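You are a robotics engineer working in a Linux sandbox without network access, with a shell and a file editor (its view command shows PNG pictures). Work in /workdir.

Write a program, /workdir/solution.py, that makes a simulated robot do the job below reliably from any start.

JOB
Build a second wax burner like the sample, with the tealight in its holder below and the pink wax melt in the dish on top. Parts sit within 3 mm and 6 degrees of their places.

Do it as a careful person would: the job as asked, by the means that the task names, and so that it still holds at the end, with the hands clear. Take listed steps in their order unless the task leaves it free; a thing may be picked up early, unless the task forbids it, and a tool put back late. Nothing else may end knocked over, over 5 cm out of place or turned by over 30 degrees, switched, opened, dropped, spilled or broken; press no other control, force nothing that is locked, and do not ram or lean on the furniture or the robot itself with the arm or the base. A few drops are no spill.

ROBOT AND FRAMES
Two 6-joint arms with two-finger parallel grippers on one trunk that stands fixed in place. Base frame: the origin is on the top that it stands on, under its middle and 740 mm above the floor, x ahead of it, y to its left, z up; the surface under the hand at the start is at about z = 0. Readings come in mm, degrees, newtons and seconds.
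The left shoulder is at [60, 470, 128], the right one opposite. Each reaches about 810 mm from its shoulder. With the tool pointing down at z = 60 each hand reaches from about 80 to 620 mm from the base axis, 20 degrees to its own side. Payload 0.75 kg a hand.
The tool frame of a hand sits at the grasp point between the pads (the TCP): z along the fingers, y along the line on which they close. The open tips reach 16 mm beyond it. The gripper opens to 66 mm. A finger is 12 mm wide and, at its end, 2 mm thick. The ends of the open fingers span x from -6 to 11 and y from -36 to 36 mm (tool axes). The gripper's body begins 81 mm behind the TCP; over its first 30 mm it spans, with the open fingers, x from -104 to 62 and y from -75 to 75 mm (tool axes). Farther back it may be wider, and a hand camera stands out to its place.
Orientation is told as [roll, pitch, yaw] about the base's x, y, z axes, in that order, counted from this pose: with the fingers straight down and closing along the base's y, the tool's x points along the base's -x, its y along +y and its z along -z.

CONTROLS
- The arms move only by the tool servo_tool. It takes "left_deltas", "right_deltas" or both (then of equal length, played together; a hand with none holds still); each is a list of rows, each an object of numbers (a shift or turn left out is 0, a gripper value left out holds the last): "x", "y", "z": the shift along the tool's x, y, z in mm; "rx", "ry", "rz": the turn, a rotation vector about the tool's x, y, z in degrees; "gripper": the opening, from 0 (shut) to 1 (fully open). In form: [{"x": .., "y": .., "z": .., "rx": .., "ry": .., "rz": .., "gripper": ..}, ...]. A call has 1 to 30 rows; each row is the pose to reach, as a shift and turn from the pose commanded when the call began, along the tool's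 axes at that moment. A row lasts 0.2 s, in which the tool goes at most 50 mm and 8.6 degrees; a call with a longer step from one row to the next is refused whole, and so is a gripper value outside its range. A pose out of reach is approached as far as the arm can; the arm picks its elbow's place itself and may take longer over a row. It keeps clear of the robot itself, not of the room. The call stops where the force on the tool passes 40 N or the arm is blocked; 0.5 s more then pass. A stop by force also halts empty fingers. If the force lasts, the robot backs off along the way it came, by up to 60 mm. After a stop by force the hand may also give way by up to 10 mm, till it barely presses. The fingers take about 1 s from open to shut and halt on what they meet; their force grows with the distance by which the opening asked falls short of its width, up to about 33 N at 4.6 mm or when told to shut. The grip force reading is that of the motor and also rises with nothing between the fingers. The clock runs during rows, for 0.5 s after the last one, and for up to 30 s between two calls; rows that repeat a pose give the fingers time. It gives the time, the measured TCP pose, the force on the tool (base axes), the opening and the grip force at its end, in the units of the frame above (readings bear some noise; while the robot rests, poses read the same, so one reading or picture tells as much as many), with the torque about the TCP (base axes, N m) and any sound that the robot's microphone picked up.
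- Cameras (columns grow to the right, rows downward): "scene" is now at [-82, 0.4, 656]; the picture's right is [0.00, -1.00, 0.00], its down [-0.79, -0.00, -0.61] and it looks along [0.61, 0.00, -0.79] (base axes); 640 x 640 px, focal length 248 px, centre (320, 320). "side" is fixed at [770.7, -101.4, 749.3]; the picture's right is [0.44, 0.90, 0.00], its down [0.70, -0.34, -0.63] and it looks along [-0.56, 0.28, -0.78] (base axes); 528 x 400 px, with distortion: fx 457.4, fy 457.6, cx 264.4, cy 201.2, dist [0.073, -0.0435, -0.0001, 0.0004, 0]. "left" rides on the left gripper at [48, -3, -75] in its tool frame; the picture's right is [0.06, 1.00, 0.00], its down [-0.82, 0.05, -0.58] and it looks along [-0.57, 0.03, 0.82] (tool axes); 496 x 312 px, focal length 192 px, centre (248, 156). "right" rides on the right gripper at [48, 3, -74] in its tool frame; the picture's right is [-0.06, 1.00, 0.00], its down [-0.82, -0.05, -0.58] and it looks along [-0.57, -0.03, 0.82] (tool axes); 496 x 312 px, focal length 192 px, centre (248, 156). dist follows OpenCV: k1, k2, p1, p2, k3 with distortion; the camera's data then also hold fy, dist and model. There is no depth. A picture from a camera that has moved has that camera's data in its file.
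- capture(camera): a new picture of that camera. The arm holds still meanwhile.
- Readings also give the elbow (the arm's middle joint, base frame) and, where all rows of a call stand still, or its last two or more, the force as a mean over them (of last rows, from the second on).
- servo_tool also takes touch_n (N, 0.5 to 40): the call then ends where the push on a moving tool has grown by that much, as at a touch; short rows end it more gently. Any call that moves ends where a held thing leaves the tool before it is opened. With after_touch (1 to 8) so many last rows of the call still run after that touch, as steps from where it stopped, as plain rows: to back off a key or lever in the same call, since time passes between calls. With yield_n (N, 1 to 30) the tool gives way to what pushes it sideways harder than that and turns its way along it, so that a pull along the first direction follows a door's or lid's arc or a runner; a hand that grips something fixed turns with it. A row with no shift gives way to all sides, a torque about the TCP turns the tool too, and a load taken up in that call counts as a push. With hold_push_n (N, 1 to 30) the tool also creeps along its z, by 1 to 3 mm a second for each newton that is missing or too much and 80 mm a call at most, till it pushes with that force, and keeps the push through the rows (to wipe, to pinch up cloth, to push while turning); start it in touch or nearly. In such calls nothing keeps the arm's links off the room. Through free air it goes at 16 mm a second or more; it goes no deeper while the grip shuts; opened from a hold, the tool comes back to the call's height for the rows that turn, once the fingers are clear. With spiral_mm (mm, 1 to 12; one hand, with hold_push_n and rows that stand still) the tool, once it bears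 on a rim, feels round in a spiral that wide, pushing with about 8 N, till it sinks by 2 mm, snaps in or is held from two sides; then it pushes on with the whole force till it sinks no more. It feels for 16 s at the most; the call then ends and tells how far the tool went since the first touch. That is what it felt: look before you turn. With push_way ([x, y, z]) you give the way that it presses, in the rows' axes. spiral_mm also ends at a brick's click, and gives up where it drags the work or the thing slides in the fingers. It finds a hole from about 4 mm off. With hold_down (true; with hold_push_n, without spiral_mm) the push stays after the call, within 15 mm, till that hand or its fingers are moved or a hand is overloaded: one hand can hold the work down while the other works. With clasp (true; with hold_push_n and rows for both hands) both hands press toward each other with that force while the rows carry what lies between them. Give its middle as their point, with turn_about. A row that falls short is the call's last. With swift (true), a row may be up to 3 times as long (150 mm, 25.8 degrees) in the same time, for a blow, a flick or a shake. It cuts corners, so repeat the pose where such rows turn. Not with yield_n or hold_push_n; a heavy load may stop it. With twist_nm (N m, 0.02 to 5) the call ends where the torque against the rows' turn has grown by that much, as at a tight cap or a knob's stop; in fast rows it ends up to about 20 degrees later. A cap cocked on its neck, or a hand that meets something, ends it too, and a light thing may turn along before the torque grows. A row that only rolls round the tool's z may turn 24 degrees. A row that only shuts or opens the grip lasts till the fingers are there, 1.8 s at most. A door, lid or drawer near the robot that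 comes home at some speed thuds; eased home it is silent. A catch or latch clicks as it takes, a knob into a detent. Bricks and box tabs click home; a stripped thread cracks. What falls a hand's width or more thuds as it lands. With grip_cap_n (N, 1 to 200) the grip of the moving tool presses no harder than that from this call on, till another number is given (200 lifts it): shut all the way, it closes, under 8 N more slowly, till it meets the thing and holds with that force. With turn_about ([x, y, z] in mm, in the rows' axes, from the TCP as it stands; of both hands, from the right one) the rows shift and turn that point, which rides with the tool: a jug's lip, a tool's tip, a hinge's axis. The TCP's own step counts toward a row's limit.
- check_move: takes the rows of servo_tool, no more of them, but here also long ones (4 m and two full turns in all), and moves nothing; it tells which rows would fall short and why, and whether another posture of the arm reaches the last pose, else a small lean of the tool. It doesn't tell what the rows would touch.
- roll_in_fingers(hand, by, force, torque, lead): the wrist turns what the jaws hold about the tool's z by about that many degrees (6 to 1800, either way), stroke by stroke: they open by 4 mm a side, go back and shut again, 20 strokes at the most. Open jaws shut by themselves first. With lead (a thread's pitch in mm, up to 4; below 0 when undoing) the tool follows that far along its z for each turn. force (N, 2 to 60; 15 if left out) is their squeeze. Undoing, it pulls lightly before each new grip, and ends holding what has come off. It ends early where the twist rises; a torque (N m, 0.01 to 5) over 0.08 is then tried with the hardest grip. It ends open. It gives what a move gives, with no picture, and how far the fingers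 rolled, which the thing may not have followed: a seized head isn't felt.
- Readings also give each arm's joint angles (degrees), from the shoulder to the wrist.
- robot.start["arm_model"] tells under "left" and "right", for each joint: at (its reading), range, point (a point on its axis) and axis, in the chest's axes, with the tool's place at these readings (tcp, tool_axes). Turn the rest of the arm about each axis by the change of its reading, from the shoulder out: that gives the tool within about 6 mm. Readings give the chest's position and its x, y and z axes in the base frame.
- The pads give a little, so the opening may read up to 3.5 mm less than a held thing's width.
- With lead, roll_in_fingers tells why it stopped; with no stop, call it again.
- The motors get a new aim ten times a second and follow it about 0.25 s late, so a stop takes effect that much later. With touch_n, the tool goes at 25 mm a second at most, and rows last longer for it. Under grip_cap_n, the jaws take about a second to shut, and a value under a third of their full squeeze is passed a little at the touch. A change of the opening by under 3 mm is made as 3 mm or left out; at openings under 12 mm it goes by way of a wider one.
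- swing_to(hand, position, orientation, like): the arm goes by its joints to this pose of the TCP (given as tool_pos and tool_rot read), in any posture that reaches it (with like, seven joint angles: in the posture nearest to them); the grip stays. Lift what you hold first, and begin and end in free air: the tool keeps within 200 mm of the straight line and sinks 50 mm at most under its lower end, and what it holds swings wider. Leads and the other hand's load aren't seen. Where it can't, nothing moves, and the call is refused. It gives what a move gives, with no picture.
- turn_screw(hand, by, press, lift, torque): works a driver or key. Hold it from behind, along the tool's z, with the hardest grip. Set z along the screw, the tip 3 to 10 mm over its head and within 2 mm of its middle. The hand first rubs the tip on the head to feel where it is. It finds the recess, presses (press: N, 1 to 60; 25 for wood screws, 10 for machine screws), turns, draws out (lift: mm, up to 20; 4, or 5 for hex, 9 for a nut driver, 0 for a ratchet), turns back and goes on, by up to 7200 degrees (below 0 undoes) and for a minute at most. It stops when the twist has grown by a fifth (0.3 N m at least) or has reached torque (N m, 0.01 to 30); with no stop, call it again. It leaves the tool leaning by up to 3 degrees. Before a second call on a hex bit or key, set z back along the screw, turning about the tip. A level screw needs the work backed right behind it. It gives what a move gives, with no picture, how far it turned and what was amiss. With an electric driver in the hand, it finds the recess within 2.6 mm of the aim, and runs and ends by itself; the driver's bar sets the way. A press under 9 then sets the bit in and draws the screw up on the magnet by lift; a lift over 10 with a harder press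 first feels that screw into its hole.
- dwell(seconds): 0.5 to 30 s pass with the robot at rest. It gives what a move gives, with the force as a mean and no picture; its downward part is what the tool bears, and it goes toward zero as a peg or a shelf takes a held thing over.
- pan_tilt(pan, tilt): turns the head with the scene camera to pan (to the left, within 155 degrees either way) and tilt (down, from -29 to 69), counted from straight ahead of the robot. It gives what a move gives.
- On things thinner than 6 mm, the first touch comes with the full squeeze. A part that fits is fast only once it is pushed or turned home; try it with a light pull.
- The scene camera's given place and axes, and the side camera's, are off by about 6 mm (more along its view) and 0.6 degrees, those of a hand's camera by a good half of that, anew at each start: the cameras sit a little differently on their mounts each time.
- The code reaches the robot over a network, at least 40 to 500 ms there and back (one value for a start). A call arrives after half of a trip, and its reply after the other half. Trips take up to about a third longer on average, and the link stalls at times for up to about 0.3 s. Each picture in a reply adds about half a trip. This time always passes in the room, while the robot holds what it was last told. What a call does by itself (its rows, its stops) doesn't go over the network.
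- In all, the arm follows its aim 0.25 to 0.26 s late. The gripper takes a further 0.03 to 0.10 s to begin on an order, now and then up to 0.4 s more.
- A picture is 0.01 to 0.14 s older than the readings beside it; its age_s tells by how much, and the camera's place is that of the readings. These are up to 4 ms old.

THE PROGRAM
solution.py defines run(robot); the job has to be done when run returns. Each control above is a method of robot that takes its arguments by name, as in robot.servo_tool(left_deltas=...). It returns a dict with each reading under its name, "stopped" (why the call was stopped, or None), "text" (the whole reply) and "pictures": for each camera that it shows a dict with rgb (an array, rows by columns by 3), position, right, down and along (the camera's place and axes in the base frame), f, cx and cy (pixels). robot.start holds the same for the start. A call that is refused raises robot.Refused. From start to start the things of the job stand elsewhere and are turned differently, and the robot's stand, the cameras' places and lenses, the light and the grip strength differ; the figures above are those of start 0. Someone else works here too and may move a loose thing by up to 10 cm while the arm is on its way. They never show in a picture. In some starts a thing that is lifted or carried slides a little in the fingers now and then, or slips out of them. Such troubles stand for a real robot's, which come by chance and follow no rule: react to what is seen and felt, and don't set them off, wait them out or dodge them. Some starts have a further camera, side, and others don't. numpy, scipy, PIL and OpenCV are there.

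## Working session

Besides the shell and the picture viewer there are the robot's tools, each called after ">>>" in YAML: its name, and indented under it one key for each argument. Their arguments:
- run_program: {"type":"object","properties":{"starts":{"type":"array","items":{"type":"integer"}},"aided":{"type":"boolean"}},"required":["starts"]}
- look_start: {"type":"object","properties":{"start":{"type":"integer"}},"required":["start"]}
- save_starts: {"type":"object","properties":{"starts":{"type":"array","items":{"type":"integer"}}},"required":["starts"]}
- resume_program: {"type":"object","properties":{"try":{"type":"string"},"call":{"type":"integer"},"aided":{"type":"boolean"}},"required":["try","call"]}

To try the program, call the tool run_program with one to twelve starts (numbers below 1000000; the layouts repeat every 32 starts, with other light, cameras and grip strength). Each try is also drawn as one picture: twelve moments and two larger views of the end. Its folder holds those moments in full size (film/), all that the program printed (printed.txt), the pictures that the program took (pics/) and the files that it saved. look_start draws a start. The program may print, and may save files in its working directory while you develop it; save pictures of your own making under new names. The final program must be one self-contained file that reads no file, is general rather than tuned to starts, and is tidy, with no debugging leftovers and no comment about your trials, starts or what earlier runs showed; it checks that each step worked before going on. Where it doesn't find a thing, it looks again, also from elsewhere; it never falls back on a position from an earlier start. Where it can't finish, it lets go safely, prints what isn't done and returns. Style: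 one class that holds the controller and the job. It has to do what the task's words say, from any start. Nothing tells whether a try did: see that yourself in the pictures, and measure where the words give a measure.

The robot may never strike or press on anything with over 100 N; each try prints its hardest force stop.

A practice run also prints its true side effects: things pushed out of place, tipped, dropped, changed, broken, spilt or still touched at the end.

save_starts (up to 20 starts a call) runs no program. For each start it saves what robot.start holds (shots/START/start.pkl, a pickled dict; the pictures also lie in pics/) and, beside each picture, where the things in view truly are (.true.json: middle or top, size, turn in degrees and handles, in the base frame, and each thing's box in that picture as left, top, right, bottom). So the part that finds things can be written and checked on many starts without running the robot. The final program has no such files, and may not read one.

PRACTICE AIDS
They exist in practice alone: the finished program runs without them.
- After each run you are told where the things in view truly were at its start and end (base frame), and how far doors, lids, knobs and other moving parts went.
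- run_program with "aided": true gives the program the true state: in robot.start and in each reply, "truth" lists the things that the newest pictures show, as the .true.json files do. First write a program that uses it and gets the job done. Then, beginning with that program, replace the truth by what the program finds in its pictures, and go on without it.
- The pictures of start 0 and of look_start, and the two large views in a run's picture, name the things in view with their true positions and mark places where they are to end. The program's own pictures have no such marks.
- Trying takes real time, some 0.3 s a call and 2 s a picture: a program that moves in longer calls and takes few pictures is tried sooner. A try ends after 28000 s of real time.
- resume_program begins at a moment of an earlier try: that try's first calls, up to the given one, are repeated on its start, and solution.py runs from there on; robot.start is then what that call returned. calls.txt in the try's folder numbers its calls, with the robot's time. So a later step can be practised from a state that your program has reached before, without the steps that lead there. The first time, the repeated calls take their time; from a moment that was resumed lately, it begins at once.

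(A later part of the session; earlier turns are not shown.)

View /workdir/runs/049_start233/film.png

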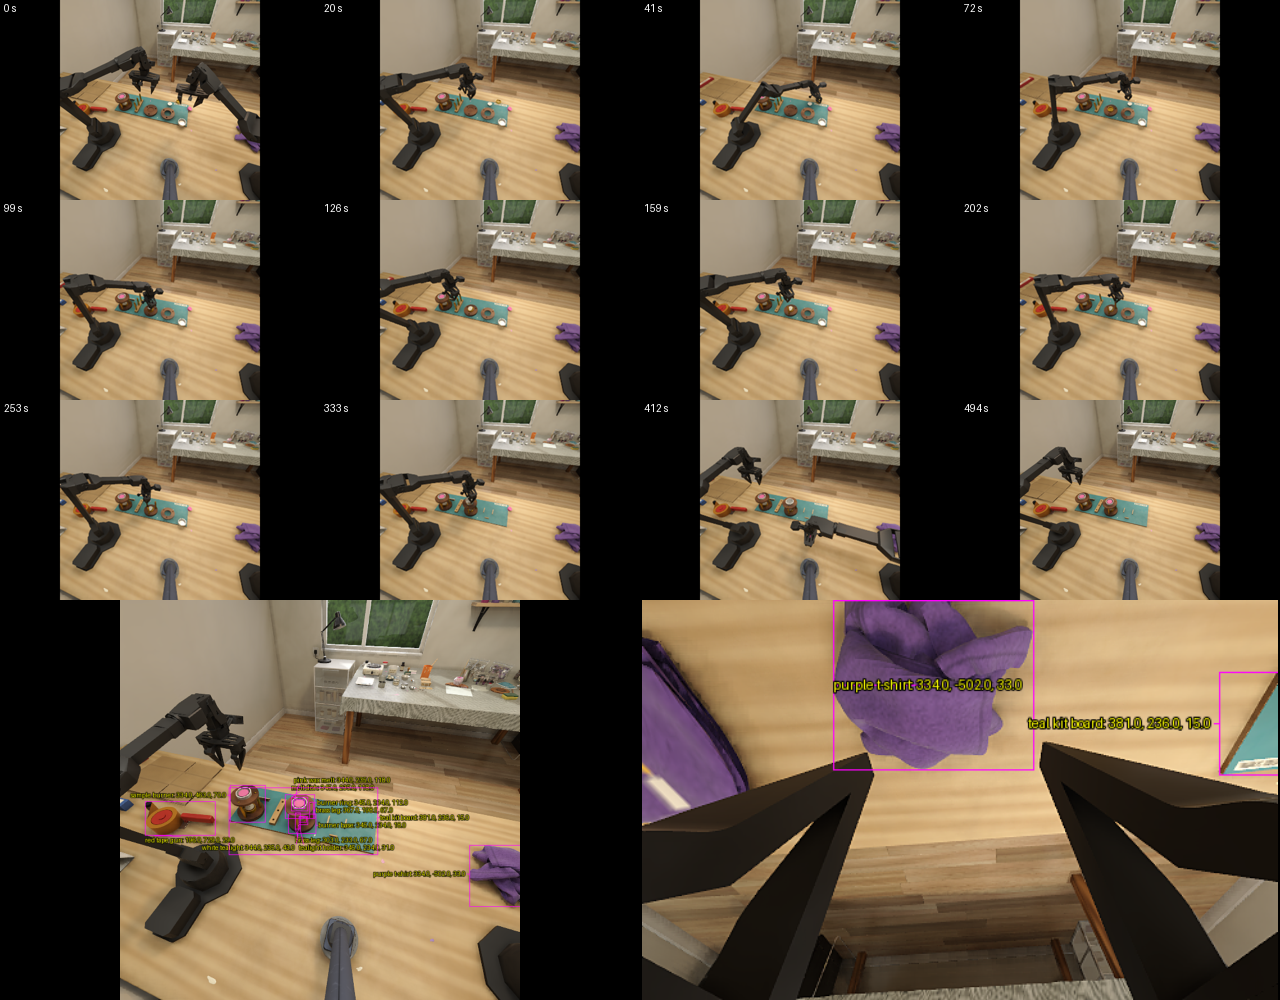

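```bash
cd /workdir && ls runs/049_start233 runs/049_start233/pics | head -120; sed -n 1,110p runs/049_start233/calls.txt | cut -c1-150
```

```text
runs/049_start233:
calls.txt
film
film.png
pics
printed.txt
solution.py

runs/049_start233/pics:
000_left.json
000_left.png
000_right.json
000_right.png
000_scene.json
000_scene.png
000_side.json
000_side.png
007_scene.json
007_scene.png
011_left.json
011_left.png
013_left.json
013_left.png
014_left.json
014_left.png
018_left.json
018_left.png
021_left.json
021_left.png
023_left.json
023_left.png
026_left.json
026_left.png
030_left.json
030_left.png
033_left.json
033_left.png
035_left.json
035_left.png
038_left.json
038_left.png
044_left.json
044_left.png
047_left.json
047_left.png
049_left.json
049_left.png
054_left.json
054_left.png
057_left.json
057_left.png
061_left.json
061_left.png
063_left.json
063_left.png
068_left.json
068_left.png
072_left.json
072_left.png
074_left.json
074_left.png
081_left.json
081_left.png
083_left.json
083_left.png
088_left.json
088_left.png
091_left.json
091_left.png
094_left.json
094_left.png
097_left.json
097_left.png
099_left.json
099_left.png
102_left.json
102_left.png
108_left.json
108_left.png
110_left.json
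110_left.png
113_left.json
113_left.png
116_left.json
116_left.png
120_left.json
120_left.png
122_left.json
122_left.png
127_left.json
127_left.png
129_left.json
129_left.png
131_left.json
131_left.png
137_left.json
137_left.png
139_left.json
139_left.png
143_left.json
143_left.png
146_left.json
146_left.png
150_left.json
150_left.png
152_left.json
152_left.png
155_left.json
155_left.png
160_left.json
160_left.png
162_left.json
162_left.png
168_left.json
168_left.png
170_left.json
170_left.png
174_left.json
174_left.png
177_left.json
1 1.6 s servo_tool
2 5.7 s servo_tool
3 7.4 s servo_tool
4 13.8 s servo_tool
5 14.3 s capture
6 19.6 s servo_tool
7 21.3 s servo_tool
8 21.7 s capture
9 23.7 s servo_tool
10 24.1 s capture
11 24.8 s capture
12 29.8 s servo_tool
13 30.3 s capture
14 35.3 s servo_tool
15 35.7 s capture
16 37.9 s servo_tool
17 38.4 s capture
18 40.6 s servo_tool
19 41.0 s capture
20 43.4 s servo_tool
21 46.0 s servo_tool
22 46.3 s capture
23 51.9 s servo_tool
24 52.3 s capture
25 55.1 s servo_tool
26 55.5 s capture
27 58.3 s servo_tool
28 58.7 s capture
29 61.0 s servo_tool
30 63.1 s servo_tool
31 65.3 s servo_tool
32 66.8 s servo_tool
33 67.3 s capture
34 72.3 s servo_tool
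35 72.7 s capture
36 76.1 s servo_tool
37 76.5 s capture
38 79.1 s servo_tool
39 80.8 s servo_tool
40 82.5 s servo_tool
41 82.9 s capture
42 85.2 s servo_tool
43 85.6 s capture
44 88.9 s servo_tool
45 91.6 s servo_tool
46 92.0 s capture
47 95.9 s servo_tool
48 96.3 s capture
49 98.7 s servo_tool
50 100.4 s servo_tool
51 102.2 s servo_tool
52 102.7 s capture
53 104.8 s servo_tool
54 106.6 s servo_tool
55 107.0 s capture
56 110.2 s servo_tool
57 110.5 s capture
58 113.3 s servo_tool
59 115.4 s servo_tool
60 117.6 s servo_tool
61 119.3 s servo_tool
62 119.7 s capture
63 123.3 s servo_tool
64 123.7 s capture
65 126.3 s servo_tool
66 128.1 s servo_tool
67 129.8 s servo_tool
68 130.2 s capture
69 133.2 s servo_tool
70 133.6 s capture
71 136.2 s servo_tool
72 140.0 s servo_tool
73 140.4 s capture
74 143.7 s servo_tool
75 144.1 s capture
76 146.9 s servo_tool
77 147.3 s capture
78 150.5 s servo_tool
79 151.0 s capture
80 153.8 s servo_tool
81 155.9 s servo_tool
82 158.6 s servo_tool
83 160.5 s servo_tool
84 160.9 s capture
85 164.4 s servo_tool
86 164.9 s capture
87 167.6 s servo_tool
88 168.0 s capture
89 171.0 s servo_tool
90 172.7 s servo_tool
91 173.2 s capture
92 176.1 s servo_tool
93 179.8 s servo_tool
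94 180.2 s capture
95 183.8 s servo_tool
96 184.2 s capture
97 187.2 s servo_tool
98 189.1 s servo_tool
99 190.8 s servo_tool
100 191.2 s capture
101 193.4 s servo_tool
102 193.8 s capture
103 197.1 s servo_tool
104 197.6 s capture
105 200.3 s servo_tool
106 202.4 s servo_tool
107 205.1 s servo_tool
108 207.1 s servo_tool
109 207.5 s capture
110 211.3 s servo_tool
```

```bash
cd /workdir && cat dev/rp.py dev/seq.py dev/l.sh dev/dv.py dev/harness.py dev/show.py
```

```text
from main import *
import main as M, pickle, json, glob, sys
np.set_printoptions(precision=1,suppress=True,linewidth=200)
class Fake:
    Refused=KeyError
    def __init__(s,st): s.start=st
class B(BurnerBuilder):
    def follow(s,*a,**k): pass
    def park(s,a): pass
    def picture(s,c): return s.pic
class Replay:
    def __init__(s,run,n0=7):
        s.run=run; s.st=pickle.load(open(f'/workdir/shots/{run.split("start")[1]}/start.pkl','rb'))
        s.b=b=B(Fake(s.st)); b.pic=s.pic(n0); b.survey(); s.m0={a.name:a.mount.copy() for a in b.arms}
    def pic(s,n):
        f=glob.glob(f'/workdir/runs/{s.run}/pics/{n:03d}_*.png')[0]; j=json.load(open(f[:-4]+'.json')); j['rgb']=cv2.imread(f)[...,::-1]; s.cam=f[:-4].split('_')[-1]; return j
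    def arm(s): return [a for a in s.b.arms if a.name==s.cam][0]
    def cal(s,a,b,c):
        pa,pb=s.pic(a),s.pic(b); arm=s.arm(); m0=s.m0[arm.name]
        arm.mount=nudge(m0,np.median([mount_error(pa,m0,40),mount_error(pb,m0,66)],0)); arm.calibrated=True
        arm.cast=colour_cast(s.look(c))
    def look(s,n,w=66):
        b=s.b; b.pic=s.pic(n); arm=s.arm(); read=b.room@camera_pose(b.pic)@inverse(s.m0[arm.name])
        arm.joints=solve(arm,read,solve(arm,read),as_read=True); arm.width=w
        return b.look(arm)
    def spy(s,v,part,top=3):
        b=s.b; others=b.others(part); steady=copy(v); steady.doubt=np.zeros((6,6)); N=len(outline(part.shape,np.full(3,200)))
        print('   blobs',[p[:2] for p in blobs(v,part.shape,5)])
        out=[]
        for poses in (b.likely_poses,b.resting_poses,b.fallen_poses):
            for pose,spread,bias in poses(v,part):
                f=fit(steady,[thing('h',part.shape,pose,spread)],others)[1][0]
                c=colour_share(v,f,others); out.append((bias+.65*f.match*min(1,f.seen/(.55*N))+.35*c,poses.__name__[:4],f.pose[:3,3],round(tilt_of(f.pose)),round(f.match,2),int(f.seen),round(float(c),2),any(b.overlap(f,o) for o in others)))
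        for o in sorted(out,key=lambda o:-o[0])[:top]: print('   ',round(float(o[0]),2),*o[1:])
import sys,glob,cv2,numpy as np,os
d=f'/workdir/runs/{sys.argv[1]}'; a,b=int(sys.argv[2]),int(sys.argv[3]); tiles=[]
for q in sorted(glob.glob(d+'/pics/*.png')):
    n=int(os.path.basename(q).split('_')[0])
    if a<=n<=b:
        im=cv2.imread(q)
        if 'scene' in q: im=im[160:480,60:570]
        im=cv2.resize(im,(300,189)); cv2.putText(im,os.path.basename(q)[:-4],(4,14),0,.5,(0,255,255),1); tiles.append(im)
print(len(tiles))
tiles=tiles[:20]
while len(tiles)%4: tiles.append(tiles[0]*0)
cv2.imwrite('/workdir/pics/z.png',np.vstack([np.hstack(tiles[i:i+4]) for i in range(0,len(tiles),4)]))
#!/bin/bash
# l.sh run from to [pattern to drop]
d=$(ls -d /workdir/runs/$1 2>/dev/null || ls -d /workdir/runs/$1*|head -1)
awk -v a=$2 -v b=$3 '{ if (match($0,/^ +\[[0-9]+\]/)) {s=substr($0,RSTART,RLENGTH); gsub(/[^0-9]/,"",s); n=s+0} if(n>=a&&n<=b) print }' $d/log.txt | grep -vE "${4:-^zzz}" | sed -E 's/ err \[[^]]*\]//; s/ seat miss \[[^]]*\]//; s/ yaw [-0-9.]+//g; s/ +/ /g; s/\[ /[/g; s/ \]/]/g; s/-0\. /0 /g; s/ 0\. / 0 /g; s/line<//; s/pass_over<//' | cut -c1-${W:-200}
import sys,pickle,glob,json,time
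sys.path.insert(0,'/workdir/dev')
import main as M, __main__
from main import *
for k in dir(M):
    if not k.startswith('__'): setattr(__main__,k,getattr(M,k))
sys.modules['solution']=M
np.set_printoptions(precision=1,suppress=True,linewidth=200)
class Fake:
    Refused=KeyError
    def __init__(s,st): s.start=st
def load(run,n):
    d,log,room=pickle.load(open(f'/workdir/runs/{run}/dump.pkl','rb'))
    no=int(run.split('start')[1]); f=f'/workdir/shots/{no}/start.pkl'
    st=pickle.load(open(f if glob.glob(f) else sorted(glob.glob('/workdir/shots/*/start.pkl'))[0],'rb'))
    b=BurnerBuilder(Fake(st)); b.room=room
    for a in b.arms: a.root=room@a.root; a.calibrated=True
    e=[x for x in d if x[0]==n][0]; w=e[3]
    f=[x for x in sorted(glob.glob(f'/workdir/runs/{run}/pics/*.png')) if '/000_' not in x][sum(l[0]=='capture' for l in log[:n])-1]; j=json.load(open(f[:-4]+'.json')); j['rgb']=cv2.imread(f)[...,::-1]
    v=make_view(j,w.tool,w.mount,w.doubt,w.width,w.cast)
    for p in b.parts: p.pose=None; p.sighted=False
    for name,pose,spread,held,built in e[6]:
        for p in (b.base,*b.parts):
            if p.name==name: p.pose,p.spread,p.built,p.sighted=pose,spread,built,True
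    truth=log[n-1][2].get('truth'); K=None
    for _,_,o in log[:n]:
        for t in o.get('truth') or []:
            if t['name']=='teal kit board': K=inverse(frame((*t['centre'][:2],0),(0,0,t['yaw'])))
    b.truth={t['name']:(carry(K,t['centre']),t.get('tilt')) for t in truth or []}
    return b,v,{p.name:p for p in b.parts}

import pickle, time, traceback, sys, builtins
np.set_printoptions(precision=1,suppress=True,linewidth=220)
_LOG=[]; _NOTES=[]
def print(*a):
    s=' '.join(str(x) for x in a); _LOG.append(s)
    if s.startswith(('Trouble','Not','The burner','Traceback')): _NOTES.append(f'[{_R[0].n}]'+s.replace('Trouble: ',''))
_R=[None]
def _p6(T):
    z=T[:3,2]; return f'{T[:3,3]} ax({np.degrees(np.arcsin(np.clip(z[0],-1,1))):.1f},{np.degrees(np.arcsin(np.clip(z[1],-1,1))):.1f}) yaw {np.degrees(np.arctan2(T[1,0],T[0,0])):.1f}'
class _Rob:
    def __init__(s,r): s.r=r; s.start=r.start; s.Refused=r.Refused; s.n=0; s.last=r.start; s.log=[]; s.truth=None; _R[0]=s; s.first=r.start.get('truth')
    def __getattr__(s,k):
        def f(**a):
            try: o=getattr(s.r,k)(**a)
            finally: s.n+=1
            if k!='capture': s.last=o
            else: s.truth=o.get('truth')
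            if o.get('stopped') or 'heard' in o.get('text','') or 'sound' in o.get('text',''): print('   !!',s.n,o.get('stopped'),[l for l in o['text'].split('\n') if 'heard' in l or 'sound' in l])
            s.log.append((k,a,{x:y for x,y in o.items() if x!='pictures'}))
            return o
        return f
_TN={'holder':'tealight holder','tealight':'white tealight','leg':'brass leg','ring':'burner ring','dish':'melt dish','melt':'pink wax melt','base':'burner base'}
class Dev(BurnerBuilder):
    def __init__(s,robot):
        s.dump=[]; s.cur=None; s.K=None; super().__init__(_Rob(robot))
    def tr(s,name,near=None):
        T=s.robot.truth
        if not T: return None
        for t in T:
            if t['name']=='teal kit board': s.K=inverse(frame((*t['centre'][:2],0),(0,0,t['yaw'])))
        if s.K is None: return None
        c=[(carry(s.K,t['centre']),t.get('tilt')) for t in T if t['name']==_TN[name.split()[0]]]
        return min(c,key=lambda x:length(x[0]-near) if near is not None else 0) if c else None
    def picture(s,c):
        s.pic=super().picture(c); return s.pic
    def look(s,arm,*a,**k):
        t0=tool_at(arm); before=[copy(b) for b in s.scenery(arm)[0]]
        v=super().look(arm,*a,**k); B,S=s.scenery(arm)
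        who=sys._getframe(1).f_code.co_name
        e=gap(chain(arm,arm.joints)[0],v.tool)
        print(f'  [{s.robot.n}] look {arm.name} {who} tool {v.tool[:3,3]} w {arm.width} corr {gap(t0,v.tool)} err {e} hits {v.hits}/{v.samples}', ' '.join(f'{b.name}:{b.match:.2f}/{b.seen}' for b in B if b.seen>15 and b.name not in('sample','board','rack')))
        c=s.cur
        if c is not None and c.pose is not None and c.host is not None and c.host.pose is not None and not c.host.held and (not c.held or c is arm.load):
            P=pose_in(v,c); mid=carry(P,(0,0,{'tealight':11.5}.get(c.name,c.shape.height/2))); t=s.tr(c.name,mid); b=s.tr('base')
            print(f'        {c.name}', 'held '+_p6(DOWN@c.pose) if c.held else '', 'at',_p6(P),'seat miss',gap(s.snapped(c,P,s.seat_of(c)),P),'' if t is None else f'TRUE-est {t[0]-mid} tilt {t[1]}'+(f' base {b[0]-carry(s.base.pose,(0,0,9))}' if b else ''))
        im=overlay(v,B,S); cv2.putText(im,f'{s.robot.n} {who}',(4,610),0,.8,(0,255,255),2); cv2.imwrite(f'L{s.robot.n:03d}.jpg',im,[1,85])
        w=copy(v); w.rgb=None; w.tints=None; w.masked=None
        s.dump.append((s.robot.n,arm.name,who,w,t0,[(b.name,b.pose,b.spread,b.held,b.built) for b in before],[(b.name,b.pose,b.spread,b.held,b.built) for b in B]))
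        return v
    def search(s,v,p,*a,**k):
        r=super().search(v,p,*a,**k); t=s.tr(p.name,p.pose[:3,3] if r else None)
        print('  search',p.name,r,_p6(p.pose) if r else '',f'{p.match:.2f}/{p.seen}','' if t is None else f'TRUE {t[0]} tilt {t[1]}'); return r
    def survey(s):
        super().survey(); print('kit',_p6(inverse(s.room)))
    def calibrate(s,arm):
        print('== calibrate',arm.name,s.robot.n); super().calibrate(arm); print('  mount',arm.name,arm.mount[:3,3])
    def choose(s,p):
        t=time.time(); pl=super().choose(p)
        print(f'  plan {p.name}',pl.cost<np.inf and f'{pl.arm.name} cost {pl.cost:.0f} q {solve(pl.arm,pl.tool)} lean {pl.lean}','spot',None if pl.spot is None else pl.spot[:3,3],f'{time.time()-t:.1f}s'); return pl
    def head(s,what,p):
        s.cur=p; print(f'== {p.name} {what}',s.robot.n,s.robot.last['time'])
    def pick(s,plan,p): s.head('pick',p); super().pick(plan,p)
    def put(s,arm): s.head('put',arm.load); super().put(arm)
    def sight(s,p): s.head('sight',p); super().sight(p)
    def find(s,p): s.head('find',p); super().find(p)
    def judge(s,arm,p,*a,**k):
        r=super().judge(arm,p,*a,**k); print('  judged',p.name,'built' if p.built else 'loose'); return r
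    def follow(s,arm,path,*a,**k):
        try: super().follow(arm,path,*a,**k)
        finally:
            if VERBOSE: print(f'  [{s.robot.n}] {sys._getframe(1).f_code.co_name}<{sys._getframe(2).f_code.co_name} n={len(path)} miss',gap(tool_at(arm,path[-1]),tool_at(arm)),'F',np.array(s.robot.last[arm.name+'_ft_force']),'w',arm.width)
    def grip(s,arm,w,*a,**k):
        super().grip(arm,w,*a,**k); print(f'  [{s.robot.n}] grip {w:.0f} -> {arm.width} force',s.robot.last[arm.name+'_grip_force'])
    def advance(s):
        if s.robot.n>MAXCALLS: raise KeyboardInterrupt('too long')
        return super().advance()
VERBOSE=True; MAXCALLS=520
def run(robot):
    d=Dev(robot); t=time.process_time()
    try: d.run()
    except BaseException: print(traceback.format_exc())
    print('calls',d.robot.n,'time',d.robot.last['time'],'cpu',round(time.process_time()-t))
    open('log.txt','w').write('\n'.join(_LOG)+'\n')
    pickle.dump((d.dump,d.robot.log,d.room),open('dump.pkl','wb'))
    builtins.print((' | '.join(_NOTES)).replace(' out of the fingers','').replace(' than was thought','').replace('the ','')[-520:],_LOG[-1])
def overlay(view, bodies, screens=(), sc=2):
    im=cv2.resize(np.clip(view.rgb,0,255).astype(np.uint8)[...,::-1],None,fx=sc,fy=sc,interpolation=cv2.INTER_CUBIC)
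    rows,owners=visible_edges(view,bodies,screens)
    if len(rows):
        px,n,_=edge_motion(view,bodies,rows,owners); off,st=edge_candidates(view,px,n,rows[:,9:12],3)
        met=(st*(np.abs(off)<1.1)).max(1)>0.1
        for u,m in zip(px,met):
            x,y=np.round((u+0.5)*sc-0.5).astype(int); im[max(y-(sc>2),0):y+1,max(x-(sc>2),0):x+1]=(0,255,0) if m else (0,0,255)
            if sc<=2: im[y,min(x+1,im.shape[1]-1)]=(0,255,0) if m else (0,0,255)
    return im
```

```bash
cd /workdir && python - <<'E'
import cv2,numpy as np
d='runs/049_start233/pics/'
t=[]
for n in (54,57,61,63,68,72,74,88,91):
    im=cv2.imread(d+f'{n:03d}_left.png')
    im=im[20:250,110:390]
    im=cv2.resize(im,None,fx=1.6,fy=1.6,interpolation=cv2.INTER_CUBIC); cv2.putText(im,str(n),(4,18),0,.7,(0,255,255),2); t.append(im)
cv2.imwrite('pics/z.png',np.vstack([np.hstack(t[i:i+3]) for i in (0,3,6)]))
E
```

```text
(no output)
```

View /workdir/pics/z.png

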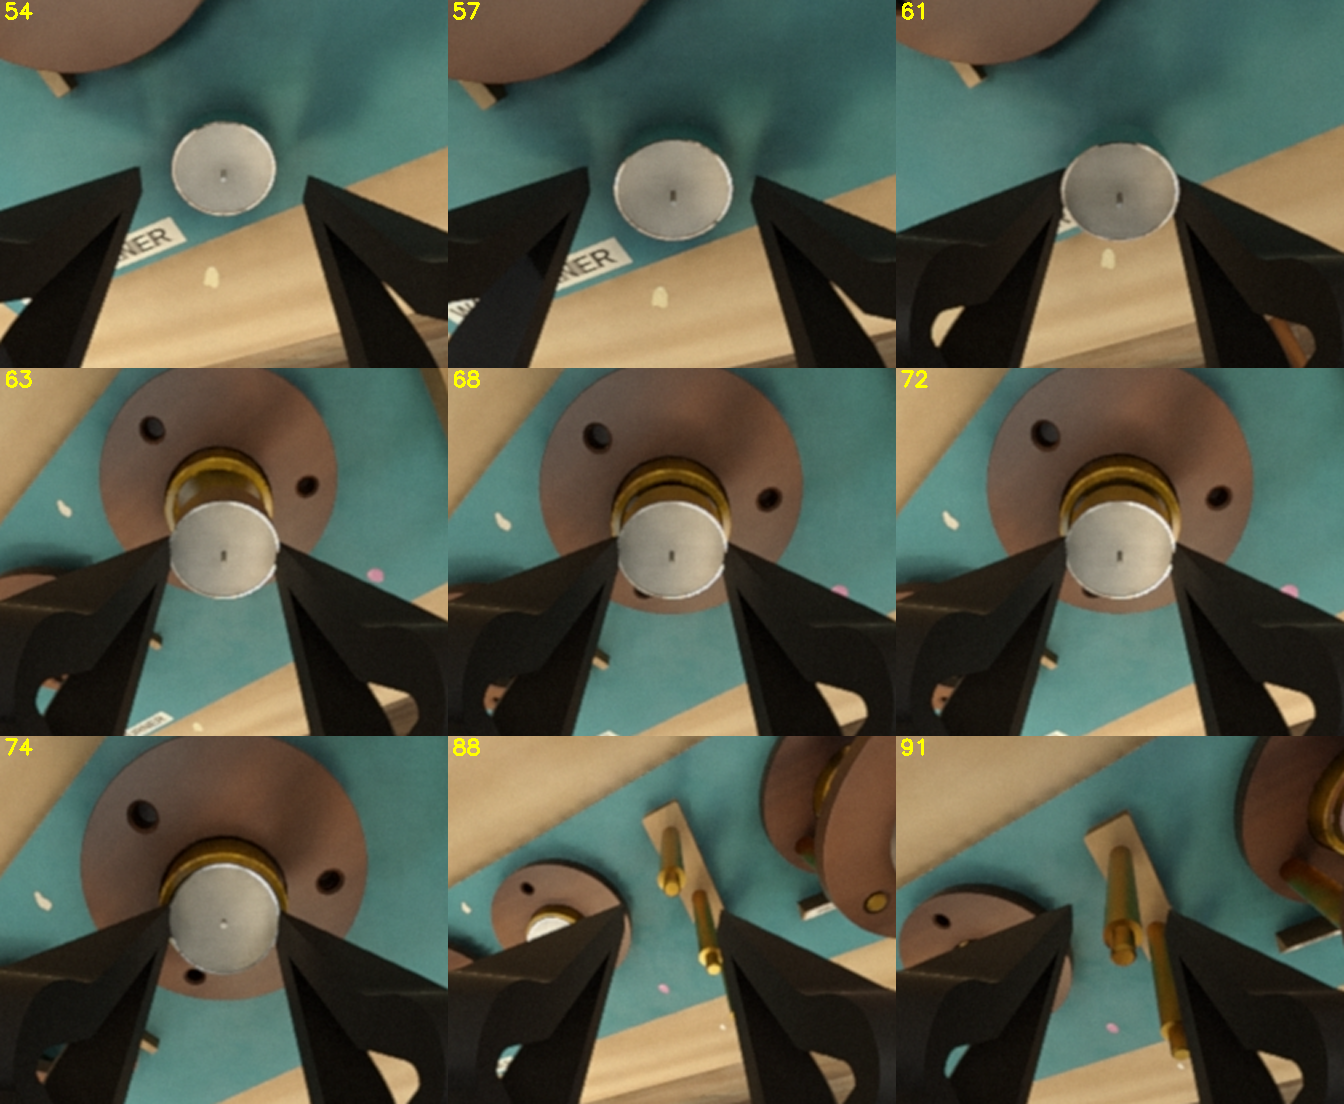

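```bash
cd /workdir && python - <<'E'
import cv2,numpy as np
d='runs/049_start233/pics/'
t=[]
for n in (74,81,83,97,99,102):
    im=cv2.imread(d+f'{n:03d}_left.png')
    im=im[20:250,110:390] if n<90 else im[20:250,60:340]
    im=cv2.resize(im,None,fx=1.6,fy=1.6,interpolation=cv2.INTER_CUBIC); cv2.putText(im,str(n),(4,18),0,.7,(0,255,255),2); t.append(im)
cv2.imwrite('pics/z.png',np.vstack([np.hstack(t[i:i+3]) for i in (0,3)]))
E
cat src/b_vision.py | sed -n 1,250p
```

```text
# ---------------------------------------------------------------- pictures

def camera_pose(picture):
    pose = frame(picture['position'])
    axes = np.array([picture['right'], picture['down'], picture['along']]).T
    pose[:3, :3] = Rotation.from_matrix(axes).as_matrix()
    return pose


def make_view(picture, tool, mount, doubt, width=None, cast=None):
    """A picture with the pose of what carries the camera and the covariance of that pose.
    For a hand's camera, width is the opening, and the fingers are masked."""
    rgb = np.array(picture['rgb'], np.float32)
    view = Record(rgb=rgb, f=picture['f'], centre=np.array([picture['cx'], picture['cy']]) - 0.5,
                  tool=tool, mount=mount, doubt=doubt, width=width, cast=cast, tints=None,
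                  masked=np.ones(rgb.shape[:2], np.uint8))
    view.masked[3:-3, 3:-3] = 0
    for side in (-1, 1) if width is not None else ():
        corners = finger_outline(width, side)
        corners = np.vstack([corners[:4], corners[3:] + [0, 120 * side, 0], corners[4:]])
        polygon = [project(view, carry(tool, corners))[0].round().astype(np.int32)]
        cv2.fillPoly(view.masked, polygon, 2)
        cv2.polylines(view.masked, polygon, True, 2, 5)
    return view


def eye_of(view):
    return (view.tool @ view.mount)[:3, 3]


def pose_in(view, body):
    return view.tool @ body.pose if body.held else body.pose


def project(view, points):
    """Pixels of the points, and the points in the camera's frame."""
    local = carry(inverse(view.tool @ view.mount), points)
    return local[..., :2] / np.maximum(local[..., 2:], 5) * view.f + view.centre, local


def sample(image, pixels, outside=0, method=cv2.INTER_LINEAR):
    grid = np.clip(pixels, -99, 9999).astype(np.float32).reshape(len(pixels), -1, 2)
    values = cv2.remap(image, grid, None, method, borderValue=outside)
    return values.reshape(pixels.shape[:-1] + image.shape[2:])


def in_sight(view, points):
    """Whether the points lie in the picture and not behind a finger."""
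    pixels, local = project(view, points)
    masked = sample(view.masked, pixels, 1, cv2.INTER_NEAREST)
    clear = masked == 0
    if view.width is not None:
        held = carry(inverse(view.tool), points)
        clear |= (masked == 2) & (np.abs(held[..., 1]) < view.width / 2 + 2) & (held[..., 2] < 10)
    return clear & (local[..., 2] > 20)


def hues(view, cast=(0, 0)):
    """How much more red and blue than green each pixel has, and how light it is."""
    smooth = cv2.GaussianBlur(view.rgb, (0, 0), 0.6)
    red, green, blue = np.log(smooth + 10).transpose(2, 0, 1)
    return red - green - cast[0], blue - green - cast[1], smooth.max(2)


def colour_cast(view):
    """How far a camera shifts red and blue, judged by the table's hue."""
    red, blue, light = hues(view)
    table = (np.abs(red - 0.17) < 0.13) & (np.abs(blue + 0.33) < 0.2) & (light > 130)
    if table.sum() < 2000:
        return 0, 0
    return np.median(red[table]) - 0.17, np.median(blue[table]) + 0.3


def tints(view):
    """For each colour, how well each pixel fits it."""
    if view.tints is None:
        red, blue, light = hues(view, view.cast or colour_cast(view))
        brass = ramp(blue, -0.52, -0.75) * ramp(red + 0.45 * blue, 0.15, 0.05) * ramp(light, 35, 60)
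        view.tints = {
            'table': ramp(np.abs(red - 0.17), 0.16, 0.1) * ramp(np.abs(blue + 0.3), 0.2, 0.12),
            'teal': ramp(red, -0.1, -0.22) * ramp(light, 30, 60),
            'pink': ramp(red, 0.12, 0.25) * ramp(blue, -0.03, 0.08) * ramp(light, 60, 110),
            'gold': ramp(blue, -0.36, -0.55) * ramp(red, 0.5, 0.4) * ramp(light, 70, 110),
            'brass': cv2.morphologyEx(brass, cv2.MORPH_CLOSE, np.ones((7, 7))),
            'wood': ramp(red, 0.2, 0.29) * ramp(blue, 0.05, -0.03) * ramp(blue, -0.6, -0.45),
            'white': (ramp(blue, -0.25, -0.15) * ramp(red, -0.17, -0.08) * ramp(red, 0.24, 0.16)
                      * ramp(light, 70, 110))}
    return view.tints


def visible_edges(view, bodies, screens):
    """The bodies' edge samples that neither they nor the screens hide, and whose each is."""
    eye = eye_of(view)
    rows, owners = [], []
    for index, body in enumerate(bodies):
        pose = pose_in(view, body)
        own = outline(body.shape, carry(inverse(pose), eye))
        own[:, :9] = (own[:, :9].reshape(-1, 3) @ pose[:3, :3].T).reshape(-1, 9)
        own[:, :3] += pose[:3, 3]
        rows.append(own)
        owners += [index] * len(own)
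    rows, owners = np.vstack(rows), np.array(owners)
    keep = in_sight(view, rows[:, :3])
    keep &= (rows[:, 6:9] * unit(eye - rows[:, :3])).sum(1) > rows[:, 12]
    rows, owners = rows[keep], owners[keep]
    for index, body in enumerate([*bodies, *screens]):
        margin = np.where(owners == index, -0.4, 1.2)
        keep = ~hidden(body.shape, pose_in(view, body), rows[:, :3], eye, margin)
        rows, owners = rows[keep], owners[keep]
    return rows, owners


def edge_motion(view, bodies, rows, owners):
    """Pixels and normals of edge samples, and how far each moves along its normal as
    the camera is nudged (first six columns) and the bodies are nudged and swell (seven each)."""
    points = rows[:, :3]
    pixels, local = project(view, points)
    along = unit(project(view, points + 0.1 * rows[:, 3:6])[0] - pixels)
    normals = along[:, ::-1] * [1, -1]
    outward = ((project(view, points + 0.1 * rows[:, 6:9])[0] - pixels) * normals).sum(1) / 0.1
    normals *= np.sign(outward)[:, None]
    pull = np.c_[normals, -(normals * local[:, :2]).sum(1) / local[:, 2]] * view.f / local[:, 2:]
    pull = pull @ (view.tool @ view.mount)[:3, :3].T
    motion = np.zeros((len(rows), 6 + 7 * len(bodies)))
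    for index, body in enumerate(bodies):
        own = owners == index
        twist = np.radians(np.cross(points[own] - pose_in(view, body)[:3, 3], pull[own]))
        axes = view.tool[:3, :3] if body.held else np.eye(3)
        motion[own, 7 * index + 6:7 * index + 13] = np.c_[pull[own] @ axes, twist @ axes,
                                                          np.abs(outward[own])]
        if not body.held:
            twist = np.radians(np.cross(points[own] - view.tool[:3, 3], pull[own]))
            motion[own, :6] = -np.c_[pull[own], twist]
    return pixels, normals, motion


def edge_candidates(view, pixels, normals, cues, reach):
    """Offsets and strengths of the steps in colour across each edge sample."""
    offsets = np.arange(-reach - 1.25, reach + 1.3, 0.5)
    lines = pixels[:, None] + normals[:, None] * offsets[:, None]
    colours = sample(view.rgb, lines, method=cv2.INTER_CUBIC)
    steps = colours[:, :-3] - colours[:, 3:]
    slope = np.where(cues.any(1)[:, None], (steps * cues[:, None]).sum(2), length(steps) - 4)
    before, peak, after = slope[:, :-2], slope[:, 1:-1], slope[:, 2:]
    between = 0.25 * (before - after) / np.minimum(before - 2 * peak + after, -1e-3)
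    strength = np.maximum(peak - 4, 0) / (np.abs(peak) + 20) * (peak >= before) * (peak > after)
    masked = sample(view.masked, lines, 1, cv2.INTER_NEAREST)[:, 2:-3]
    strength *= (masked == 0) | (masked == masked[:, masked.shape[1] // 2, None])
    return offsets[2:-3] + 0.25 + np.clip(between, -0.25, 0.25), strength


def joint_doubt(view, bodies, sway):
    """The covariance of all that is fitted. Sway is the doubt about x, y and turn
    that the built-in bodies share."""
    spreads = np.zeros((len(bodies), 7))
    for own, body in zip(spreads, bodies):
        own[5:] = (0, 0.1) if body.held else (body.shape.spin, body.shape.swell)
        own[:6] += 0 if body.spread is None else body.spread
    doubt = np.diag(np.r_[np.zeros(6), spreads.ravel()] ** 2 + 1e-6)
    doubt[:6, :6] += view.doubt
    shared = np.zeros((len(doubt), 3))
    built = [index for index, body in enumerate(bodies) if body.built]
    for index in built:
        x, y = np.radians((bodies[index].pose - bodies[built[0]].pose)[:2, 3])
        shared[7 * index + np.array([6, 7, 11])] = [[1, 0, -y], [0, 1, x], [0, 0, 1]]
    return doubt + (shared * sway) @ (shared * sway).T


def fit(view, bodies, screens=(), breadth=0.8, sway=(1, 1, 0.7)):
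    """Moves copies of the view and the bodies, within their doubt, till the bodies' edges
    lie on the picture's. Each body gets the count of its visible samples (seen) and the
    share of them that met an edge (match). What is held keeps the swell that it had."""
    start, starts = view.tool, [body.pose for body in bodies]
    view, bodies = copy(view), [copy(body) for body in bodies]
    prior = joint_doubt(view, bodies, sway)
    stiffness = np.linalg.inv(prior)
    state, information = np.zeros(len(prior)), stiffness
    swells = np.array([body.swell * body.held for body in bodies])
    for stage in breadth * np.array([1, 0.4, 0.16, 0.06, 0.02]):
        rows, owners = visible_edges(view, bodies, screens)
        met = np.zeros(len(rows), bool)
        if not len(rows):
            break
        rows[:, :3] += rows[:, 6:9] * (swells + state[12::7])[owners, None]
        pixels, normals, motion = edge_motion(view, bodies, rows, owners)
        blur = np.minimum(stage * np.sqrt(((motion @ prior) * motion).sum(1)), 14)
        offsets, strength = edge_candidates(view, pixels, normals, rows[:, 9:12],
                                            np.ceil(2.5 * blur.max() + 2))
        step = np.zeros(len(state))
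        for share in (1, 0.8, 0.63, 0.5):
            variance = (share * blur) ** 2 + 0.7
            apart = offsets - (motion @ step)[:, None]
            votes = strength * np.exp(-apart ** 2 / (2 * variance[:, None]))
            total = votes.sum(1) + 1e-9
            weighted = motion.T * total / (total + 0.08) / variance
            information = weighted @ motion + stiffness
            step = np.linalg.solve(
                information, weighted @ ((votes * offsets).sum(1) / total) - stiffness @ state)
        met = (strength * (np.abs(apart) < 1.1)).max(1) > 0.1
        state += step
        view.tool = nudge(start, state[:6])
        for body, pose, own in zip(bodies, starts, state[6:].reshape(-1, 7)):
            body.pose = nudge(pose, own[:6])
            body.swell = body.swell if body.held else own[6]
    view.doubt = np.linalg.inv(information)[:6, :6]
    view.hits, view.samples = met.sum(), len(met)
    for index, body in enumerate(bodies):
        body.seen = (owners == index).sum()
        body.match = met[owners == index].sum() / max(body.seen, 1)
    return view, bodies


def best_fit(view, bodies, screens):
    """The best of several fits that begin at different places and search more or less widely."""
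    best = fit(view, bodies, screens)
    still = np.zeros(6)
    tries = [(still, 0.3, 1, 0), (still, 2.5, 1, 0), (still, 0.8, 5, 0)]
    tries += [(1.2 * side * step, 0.5, 1, 0) for step in np.linalg.cholesky(view.doubt).T
              for side in (-1, 1) if length(step[:3]) + 3 * length(step[3:]) > 2]
    if any(body.shape.spin and body.seen for body in best[1]):
        tries += [(still, 0.5, 1, spin) for spin in (1.1, -1.1)]
    for step, breadth, sway, spin in tries:
        start, spun = copy(view), [copy(body) for body in bodies]
        start.tool = nudge(view.tool, step)
        for body in spun:
            body.pose = body.pose @ frame(turn=UP * spin * body.shape.spin)
        other = fit(start, spun, screens, breadth, sway)
        if other[0].hits > 1.015 * best[0].hits + 3:
            best = other
    return best


def mount_error(picture, mount, width):
    """How far a hand's camera sits from its given place, by the outline of the fingers."""
    view = make_view(picture, mount, np.eye(4), np.diag(np.square([3.5, 3, 4.5, 0.3, 0.3, 0.3])))
    view.rgb = np.maximum(view.rgb, 50)
    return gap(mount, best_fit(view, [thing('fingers', fingers(width), np.eye(4))], [])[0].tool)


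def ground_grid(corner, size, cell, height):
    x, y = np.meshgrid(*(c + np.arange(0, s, cell) for c, s in zip(corner, size)), indexing='ij')
    return np.stack([x, y, np.full_like(x, height)], -1)


def board_guesses(view):
    """Poses of the board that would explain the large teal patches of a view."""
    cell = 3.0
    grid = ground_grid((-300, -800), (1200, 1600), cell, BOARD_TOP)
    teal = (sample(tints(view)['teal'], project(view, grid)[0]) > 0.5) & in_sight(view, grid)
    teal = cv2.morphologyEx(teal.astype(np.uint8), cv2.MORPH_OPEN, np.ones((3, 3)))
```

View /workdir/pics/z.png

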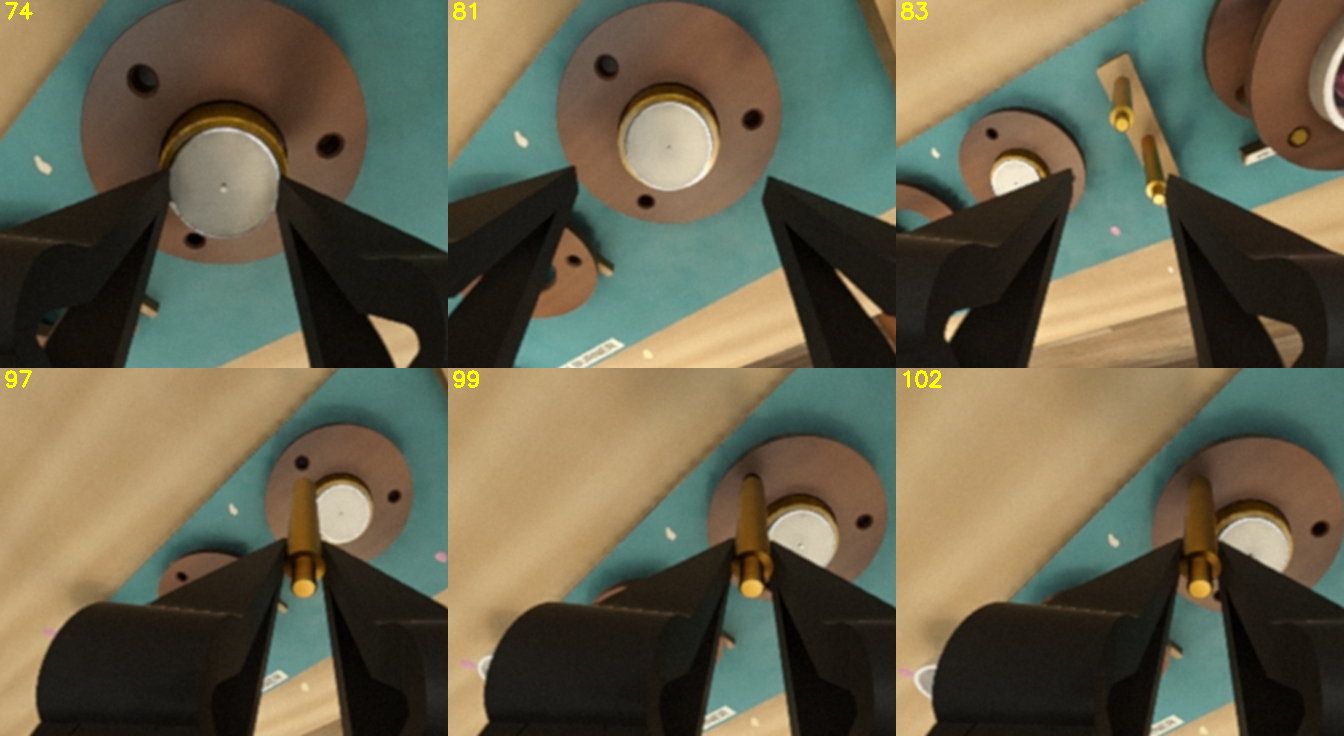

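```bash
cd /workdir && cat > dev/x7.py <<'E'
MAXCALLS=110
E
./build.sh dev/x7.py && cat dev/x6.py && sed -n 251,377p src/b_vision.py
```

```text
1947 solution.py

_Dev=Dev
class Dev(_Dev):
    def __init__(s,robot):
        super().__init__(robot); s.rng=np.random.default_rng(); s.watch=None
        s.victims={k:1 for k in s.rng.choice(VICTIMS,NV,replace=False)}
    def travel(s,arm,target,*a,**k):
        p=arm.load
        if p is not None and s.victims.get(p.name) and p.goal is None:
            s.victims[p.name]=0; r=s.rng.uniform(8,40); t=(tool_at(arm)-target)[:3,3]*[1,1,0]; t=carry(frame(turn=(0,0,s.rng.normal(0,25))),unit(t))
            t2=frame(r*t)@target
            super().travel(arm,t2 if solve(arm,t2) is not None else target,*a,**k)
            print(f'Trouble: INJECT {p.name} r={r:.0f}'); s.watch=p
            s.grip(arm,min(OPEN,p.span+7)); s.send(arm,[arm.order]*4); arm.width=0; s.feel_load(arm)
        super().travel(arm,target,*a,**k)
    def search(s,v,p,*a,**k):
        r=super().search(v,p,*a,**k); t=s.tr(p.name,p.pose[:3,3] if r else None)
        if p is s.watch and r and t is not None: _NOTES.append(f'{tilt_of(p.pose):.0f}/{t[1]}@{t[0][2]:.0f}'); s.watch=None
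        return r
VICTIMS=['ring','dish','melt']; NV=3
MAXCALLS=620
    count, labels = cv2.connectedComponents(cv2.dilate(teal, np.ones((9, 9))))
    for label in range(1, count):
        points = grid[(labels == label) & (teal > 0)][:, :2].astype(np.float32)
        if len(points) * cell ** 2 > 20000:
            centre, size, yaw = cv2.minAreaRect(points)
            yaw += 90 * (size[1] > size[0])
            spare = (2 * BOARD_HALF[0] - max(size)) / 2
            for flip, shift in product((0, 180), (0, spare, -spare) if abs(spare) > 10 else (0,)):
                yield frame((*centre, 0), (0, 0, yaw + flip)) @ frame((shift, 0, 0))


def blobs(view, form, count):
    """Points where a patch of the shape's colour and size shows, the likeliest first.
    The holder may glare and show little colour, so for it a round outline counts as well."""
    cell = 2.0
    grid = ground_grid((-560, -360), (1060, 720), cell, form.height + BOARD_TOP / 2)
    shown = in_sight(view, grid).astype(np.float32)
    colour = sample(tints(view)[form.tint], project(view, grid)[0]) * shown
    span = np.arange(-(form.radius + 12) // cell, (form.radius + 12) // cell + 1) * cell
    span -= span.mean()
    radius = np.hypot(span[:, None], span)

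    def mean_over(inner, outer):
        kernel = ((radius >= inner) & (radius <= outer)).astype(np.float32)
        area = np.maximum(cv2.filter2D(shown, -1, kernel), 0.7 * kernel.sum())
        return cv2.filter2D(colour, -1, kernel) / area

    response = (mean_over(*form.face) + mean_over(0.75 * form.radius, form.radius)
                - 1.2 * mean_over(form.radius + 4, form.radius + 11))
    if form is HOLDER:
        colours = cv2.GaussianBlur(sample(view.rgb, project(view, grid)[0]), (0, 0), 0.7)
        down, across = np.gradient(colours, axis=(0, 1))
        slant = shown * ((across + 1j * down) ** 2).sum(2) / ((across ** 2 + down ** 2).sum(2) + 60)
        rim = np.exp(2j * np.arctan2(span[:, None], span)) * (abs(radius - form.radius + 1) < cell)
        rim /= np.abs(rim).sum()
        roundness = cv2.filter2D(slant.real, -1, rim.real) + cv2.filter2D(slant.imag, -1, rim.imag)
        response += np.maximum(roundness - 0.2, 0)
    for _ in range(count):
        best = np.unravel_index(response.argmax(), response.shape)
        if response[best] < 0.25:
            return
        yield grid[best]
        response[length(grid - grid[best]) < form.radius] = 0


def rods(view, known):
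    """Middles and turns of a leg that would explain the brass which known bodies do not:
    for each of the largest patches, standing, and the likeliest for several tilts."""
    eye, brass = eye_of(view), tints(view)['brass'] * (view.masked == 0)
    rows, columns = np.nonzero(brass > 0.25)
    rays = np.c_[(np.c_[columns, rows] - view.centre) / view.f, np.ones(len(rows))]
    rays = rays @ (view.tool @ view.mount)[:3, :3].T
    feet = eye + rays * eye[2] / np.maximum(-rays[:, 2:], 0.05)
    far = length(feet - eye)
    free = (np.abs(feet[:, :2]) < BOARD_HALF + [160, 320]).all(1) & (far < 2 * eye[2])
    for body in known:
        if body.shape.tint in ('brass', 'gold'):
            free &= ~hidden(body.shape, pose_in(view, body), feet, eye, 0.012 * eye[2])
    brass[rows[~free], columns[~free]] = 0
    labels = cv2.connectedComponents((brass > 0.25).astype(np.uint8))[1][rows, columns]
    sizes = np.bincount(labels, free, 1)
    for label in np.argsort(-sizes)[:min((sizes > 12).sum(), 4)]:
        patch = np.flatnonzero(labels == label)
        top = feet[patch[far[patch] >= np.quantile(far[patch], 0.85)]].mean(0)
        top = eye + (top - eye) * (1 - (BOARD_TOP + LEG.height) / eye[2])
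        yield top - UP * LEG.height / 2, frame()
        for tilt in (45, 65, 78, 90, 102, 115, 135):
            turns = np.array([tipped(tilt, bearing) for bearing in range(0, 180, 5)])
            height = 20 + 50 * abs(turns[0, 2, 2])
            middles = eye + (feet[patch[::len(patch) // 300 + 1]] - eye) * (1 - height / eye[2])
            marks = turns[:, None, :3, 2] * np.arange(-63, 64, 6)[:, None]
            pixels = project(view, middles[:, None, None] + marks)[0]
            response = sample(brass, pixels) @ np.r_[-1, -1, np.ones(18), -1, -1]
            spot, turn = np.unravel_index(response.argmax(), response.shape)
            if response[spot, turn] > 6:
                for shift in (0, 8, -8) if tilt == 90 else (0,):
                    yield middles[spot] + shift * turns[turn, :3, 2], turns[turn]


def colour_share(view, body, screens):
    """How much of a body's top, or of a leg's shaft, has the body's colour where in sight.
    Metal mirrors other things, so less will do for it. An upright holder may glare white."""
    form, pose = body.shape, pose_in(view, body)
    if form is LEG:
        marks = np.outer(np.arange(14, 92, 2), UP)
    else:
        radii = np.linspace(*form.face, 5)[1:]
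        marks = np.vstack([spokes(16) * radius + UP * form.height for radius in radii])
    points = carry(pose, marks)
    shown = in_sight(view, points)
    for screen in screens:
        shown &= ~hidden(screen.shape, pose_in(view, screen), points, eye_of(view), 1)
    colour = sample(tints(view)[form.tint], project(view, points)[0])
    share = (colour * shown).sum() / max(shown.sum(), 20)
    least = 0.4 * (form is HOLDER and tilt_of(pose) < 30)
    return np.clip(share * {'brass': 2, 'gold': 3}.get(form.tint, 1), least, 1)


def silhouette_share(view, body, screens):
    """How well a small body's silhouette and the patch of its colour cover each other."""
    eye, middle = eye_of(view), middle_of(body.shape, body.pose)
    sheet = ground_grid((-35, -35), (70, 70), 2.0, 0.0).reshape(-1, 3)
    sheet = carry(aligned(frame(middle), eye - middle), sheet)
    shown = in_sight(view, sheet)
    colour = shown & (sample(tints(view)[body.shape.tint], project(view, sheet)[0]) > 0.25)
    for screen in screens:
        shown &= ~hidden(screen.shape, screen.pose, sheet, eye, 0)
    covered = hidden(body.shape, body.pose, 2 * sheet - eye, eye, 0)
    return ramp((colour & covered).sum() / ((colour | covered & shown).sum() + 1), 0.5, 0.9)


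def slide_of(view, leg):
    """How far a held leg has slid toward its foot, judged by where its brass ends."""
    slides = np.arange(60.0, -1, -1)
    axis = carry(pose_in(view, leg), np.outer(LEG.height + 2 - slides, UP))
    points = axis[:, None] + np.outer((-2, 0, 2), view.tool[:3, 1])
    brass = sample(tints(view)['brass'], project(view, points)[0]).mean(1)
    return slides[np.cumsum(np.where(in_sight(view, axis), brass, 1) - 0.3).argmax()]


def bare(view, spot, radius):
    """Whether a view shows nothing but table and board round a spot."""
    points = spot + np.vstack([spokes(24) * r for r in np.linspace(5, radius, 8)])
    ground = np.maximum(tints(view)['table'], tints(view)['teal'])
    return sample(ground, project(view, points)[0]).mean() > 0.85
```

>>> run_program:
  starts: [233]
  aided: true

```text
start 233: the program ran to its end; ended at 206 s after 118 calls; force stops 0; side effects: wb holder is still touched; picture: runs/050_start233/film.png
truly, at the start (base frame, mm): burner base middle [343.0, 235.0, 18.0], turned 92.0 degrees; brass leg middle [412.0, 350.0, 65.0], turned 92.0 degrees; brass leg middle [362.0, 348.0, 65.0], turned 92.0 degrees; brass leg middle [312.0, 346.0, 65.0], turned 92.0 degrees; tealight holder middle [507.0, 31.0, 14.0], turned -115.0 degrees; white tealight middle [452.0, 99.0, 21.0], turned 92.0 degrees; burner ring middle [351.0, 93.0, 23.0], turned 92.0 degrees; melt dish middle [301.0, -26.0, 22.0], turned 156.0 degrees; pink wax melt middle [450.0, -70.0, 15.0], turned -167.0 degrees; teal kit board middle [381.0, 236.0, 15.0], turned 92.0 degrees; sample burner middle [334.0, 463.0, 70.0], turned 92.0 degrees
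truly, at the end (base frame, mm): burner base middle [352.0, 231.0, 18.0], turned 92.0 degrees; brass leg middle [413.0, 349.0, 65.0], turned 92.0 degrees; brass leg middle [363.0, 348.0, 65.0], turned 92.0 degrees; brass leg middle [313.0, 346.0, 65.0], turned 92.0 degrees; tealight holder middle [243.0, 213.0, 33.0], turned 172.0 degrees; white tealight middle [452.0, 99.0, 21.0], turned 92.0 degrees; burner ring middle [351.0, 93.0, 23.0], turned 92.0 degrees; melt dish middle [301.0, -27.0, 22.0], turned 156.0 degrees; pink wax melt middle [450.0, -70.0, 15.0], turned -167.0 degrees; teal kit board middle [382.0, 236.0, 15.0], turned 92.0 degrees; purple t-shirt middle [334.0, -502.0, 33.0], its own corners (two of the hem, then the upper outer ends) [[361.0, -458.0, 35.0], [370.0, -481.0, 1.0], [328.0, -542.0, 1.0], [310.0, -385.0, 11.0]], the middle of its top edge [272.0, -495.0, 2.0], 18% lying open; sample burner middle [334.0, 463.0, 70.0], turned 92.0 degrees
 last):
  File "solution.py", line 1941, in run
    try: d.run()
         ~~~~~^^
  File "solution.py", line 1838, in run
    if self.overview is None or self.attempt(self.advance) is False:
                                ~~~~~~~~~~~~^^^^^^^^^^^^^^
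  File "solution.py", line 1830, in attempt
    return step(*arguments)
  File "solution.py", line 1936, in advance
    if s.robot.n>MAXCALLS: raise KeyboardInterrupt('too long')
                           ^^^^^^^^^^^^^^^^^^^^^^^^^^^^^^^^^^^
KeyboardInterrupt: too long
 calls 118 time 205.2 cpu 13
```

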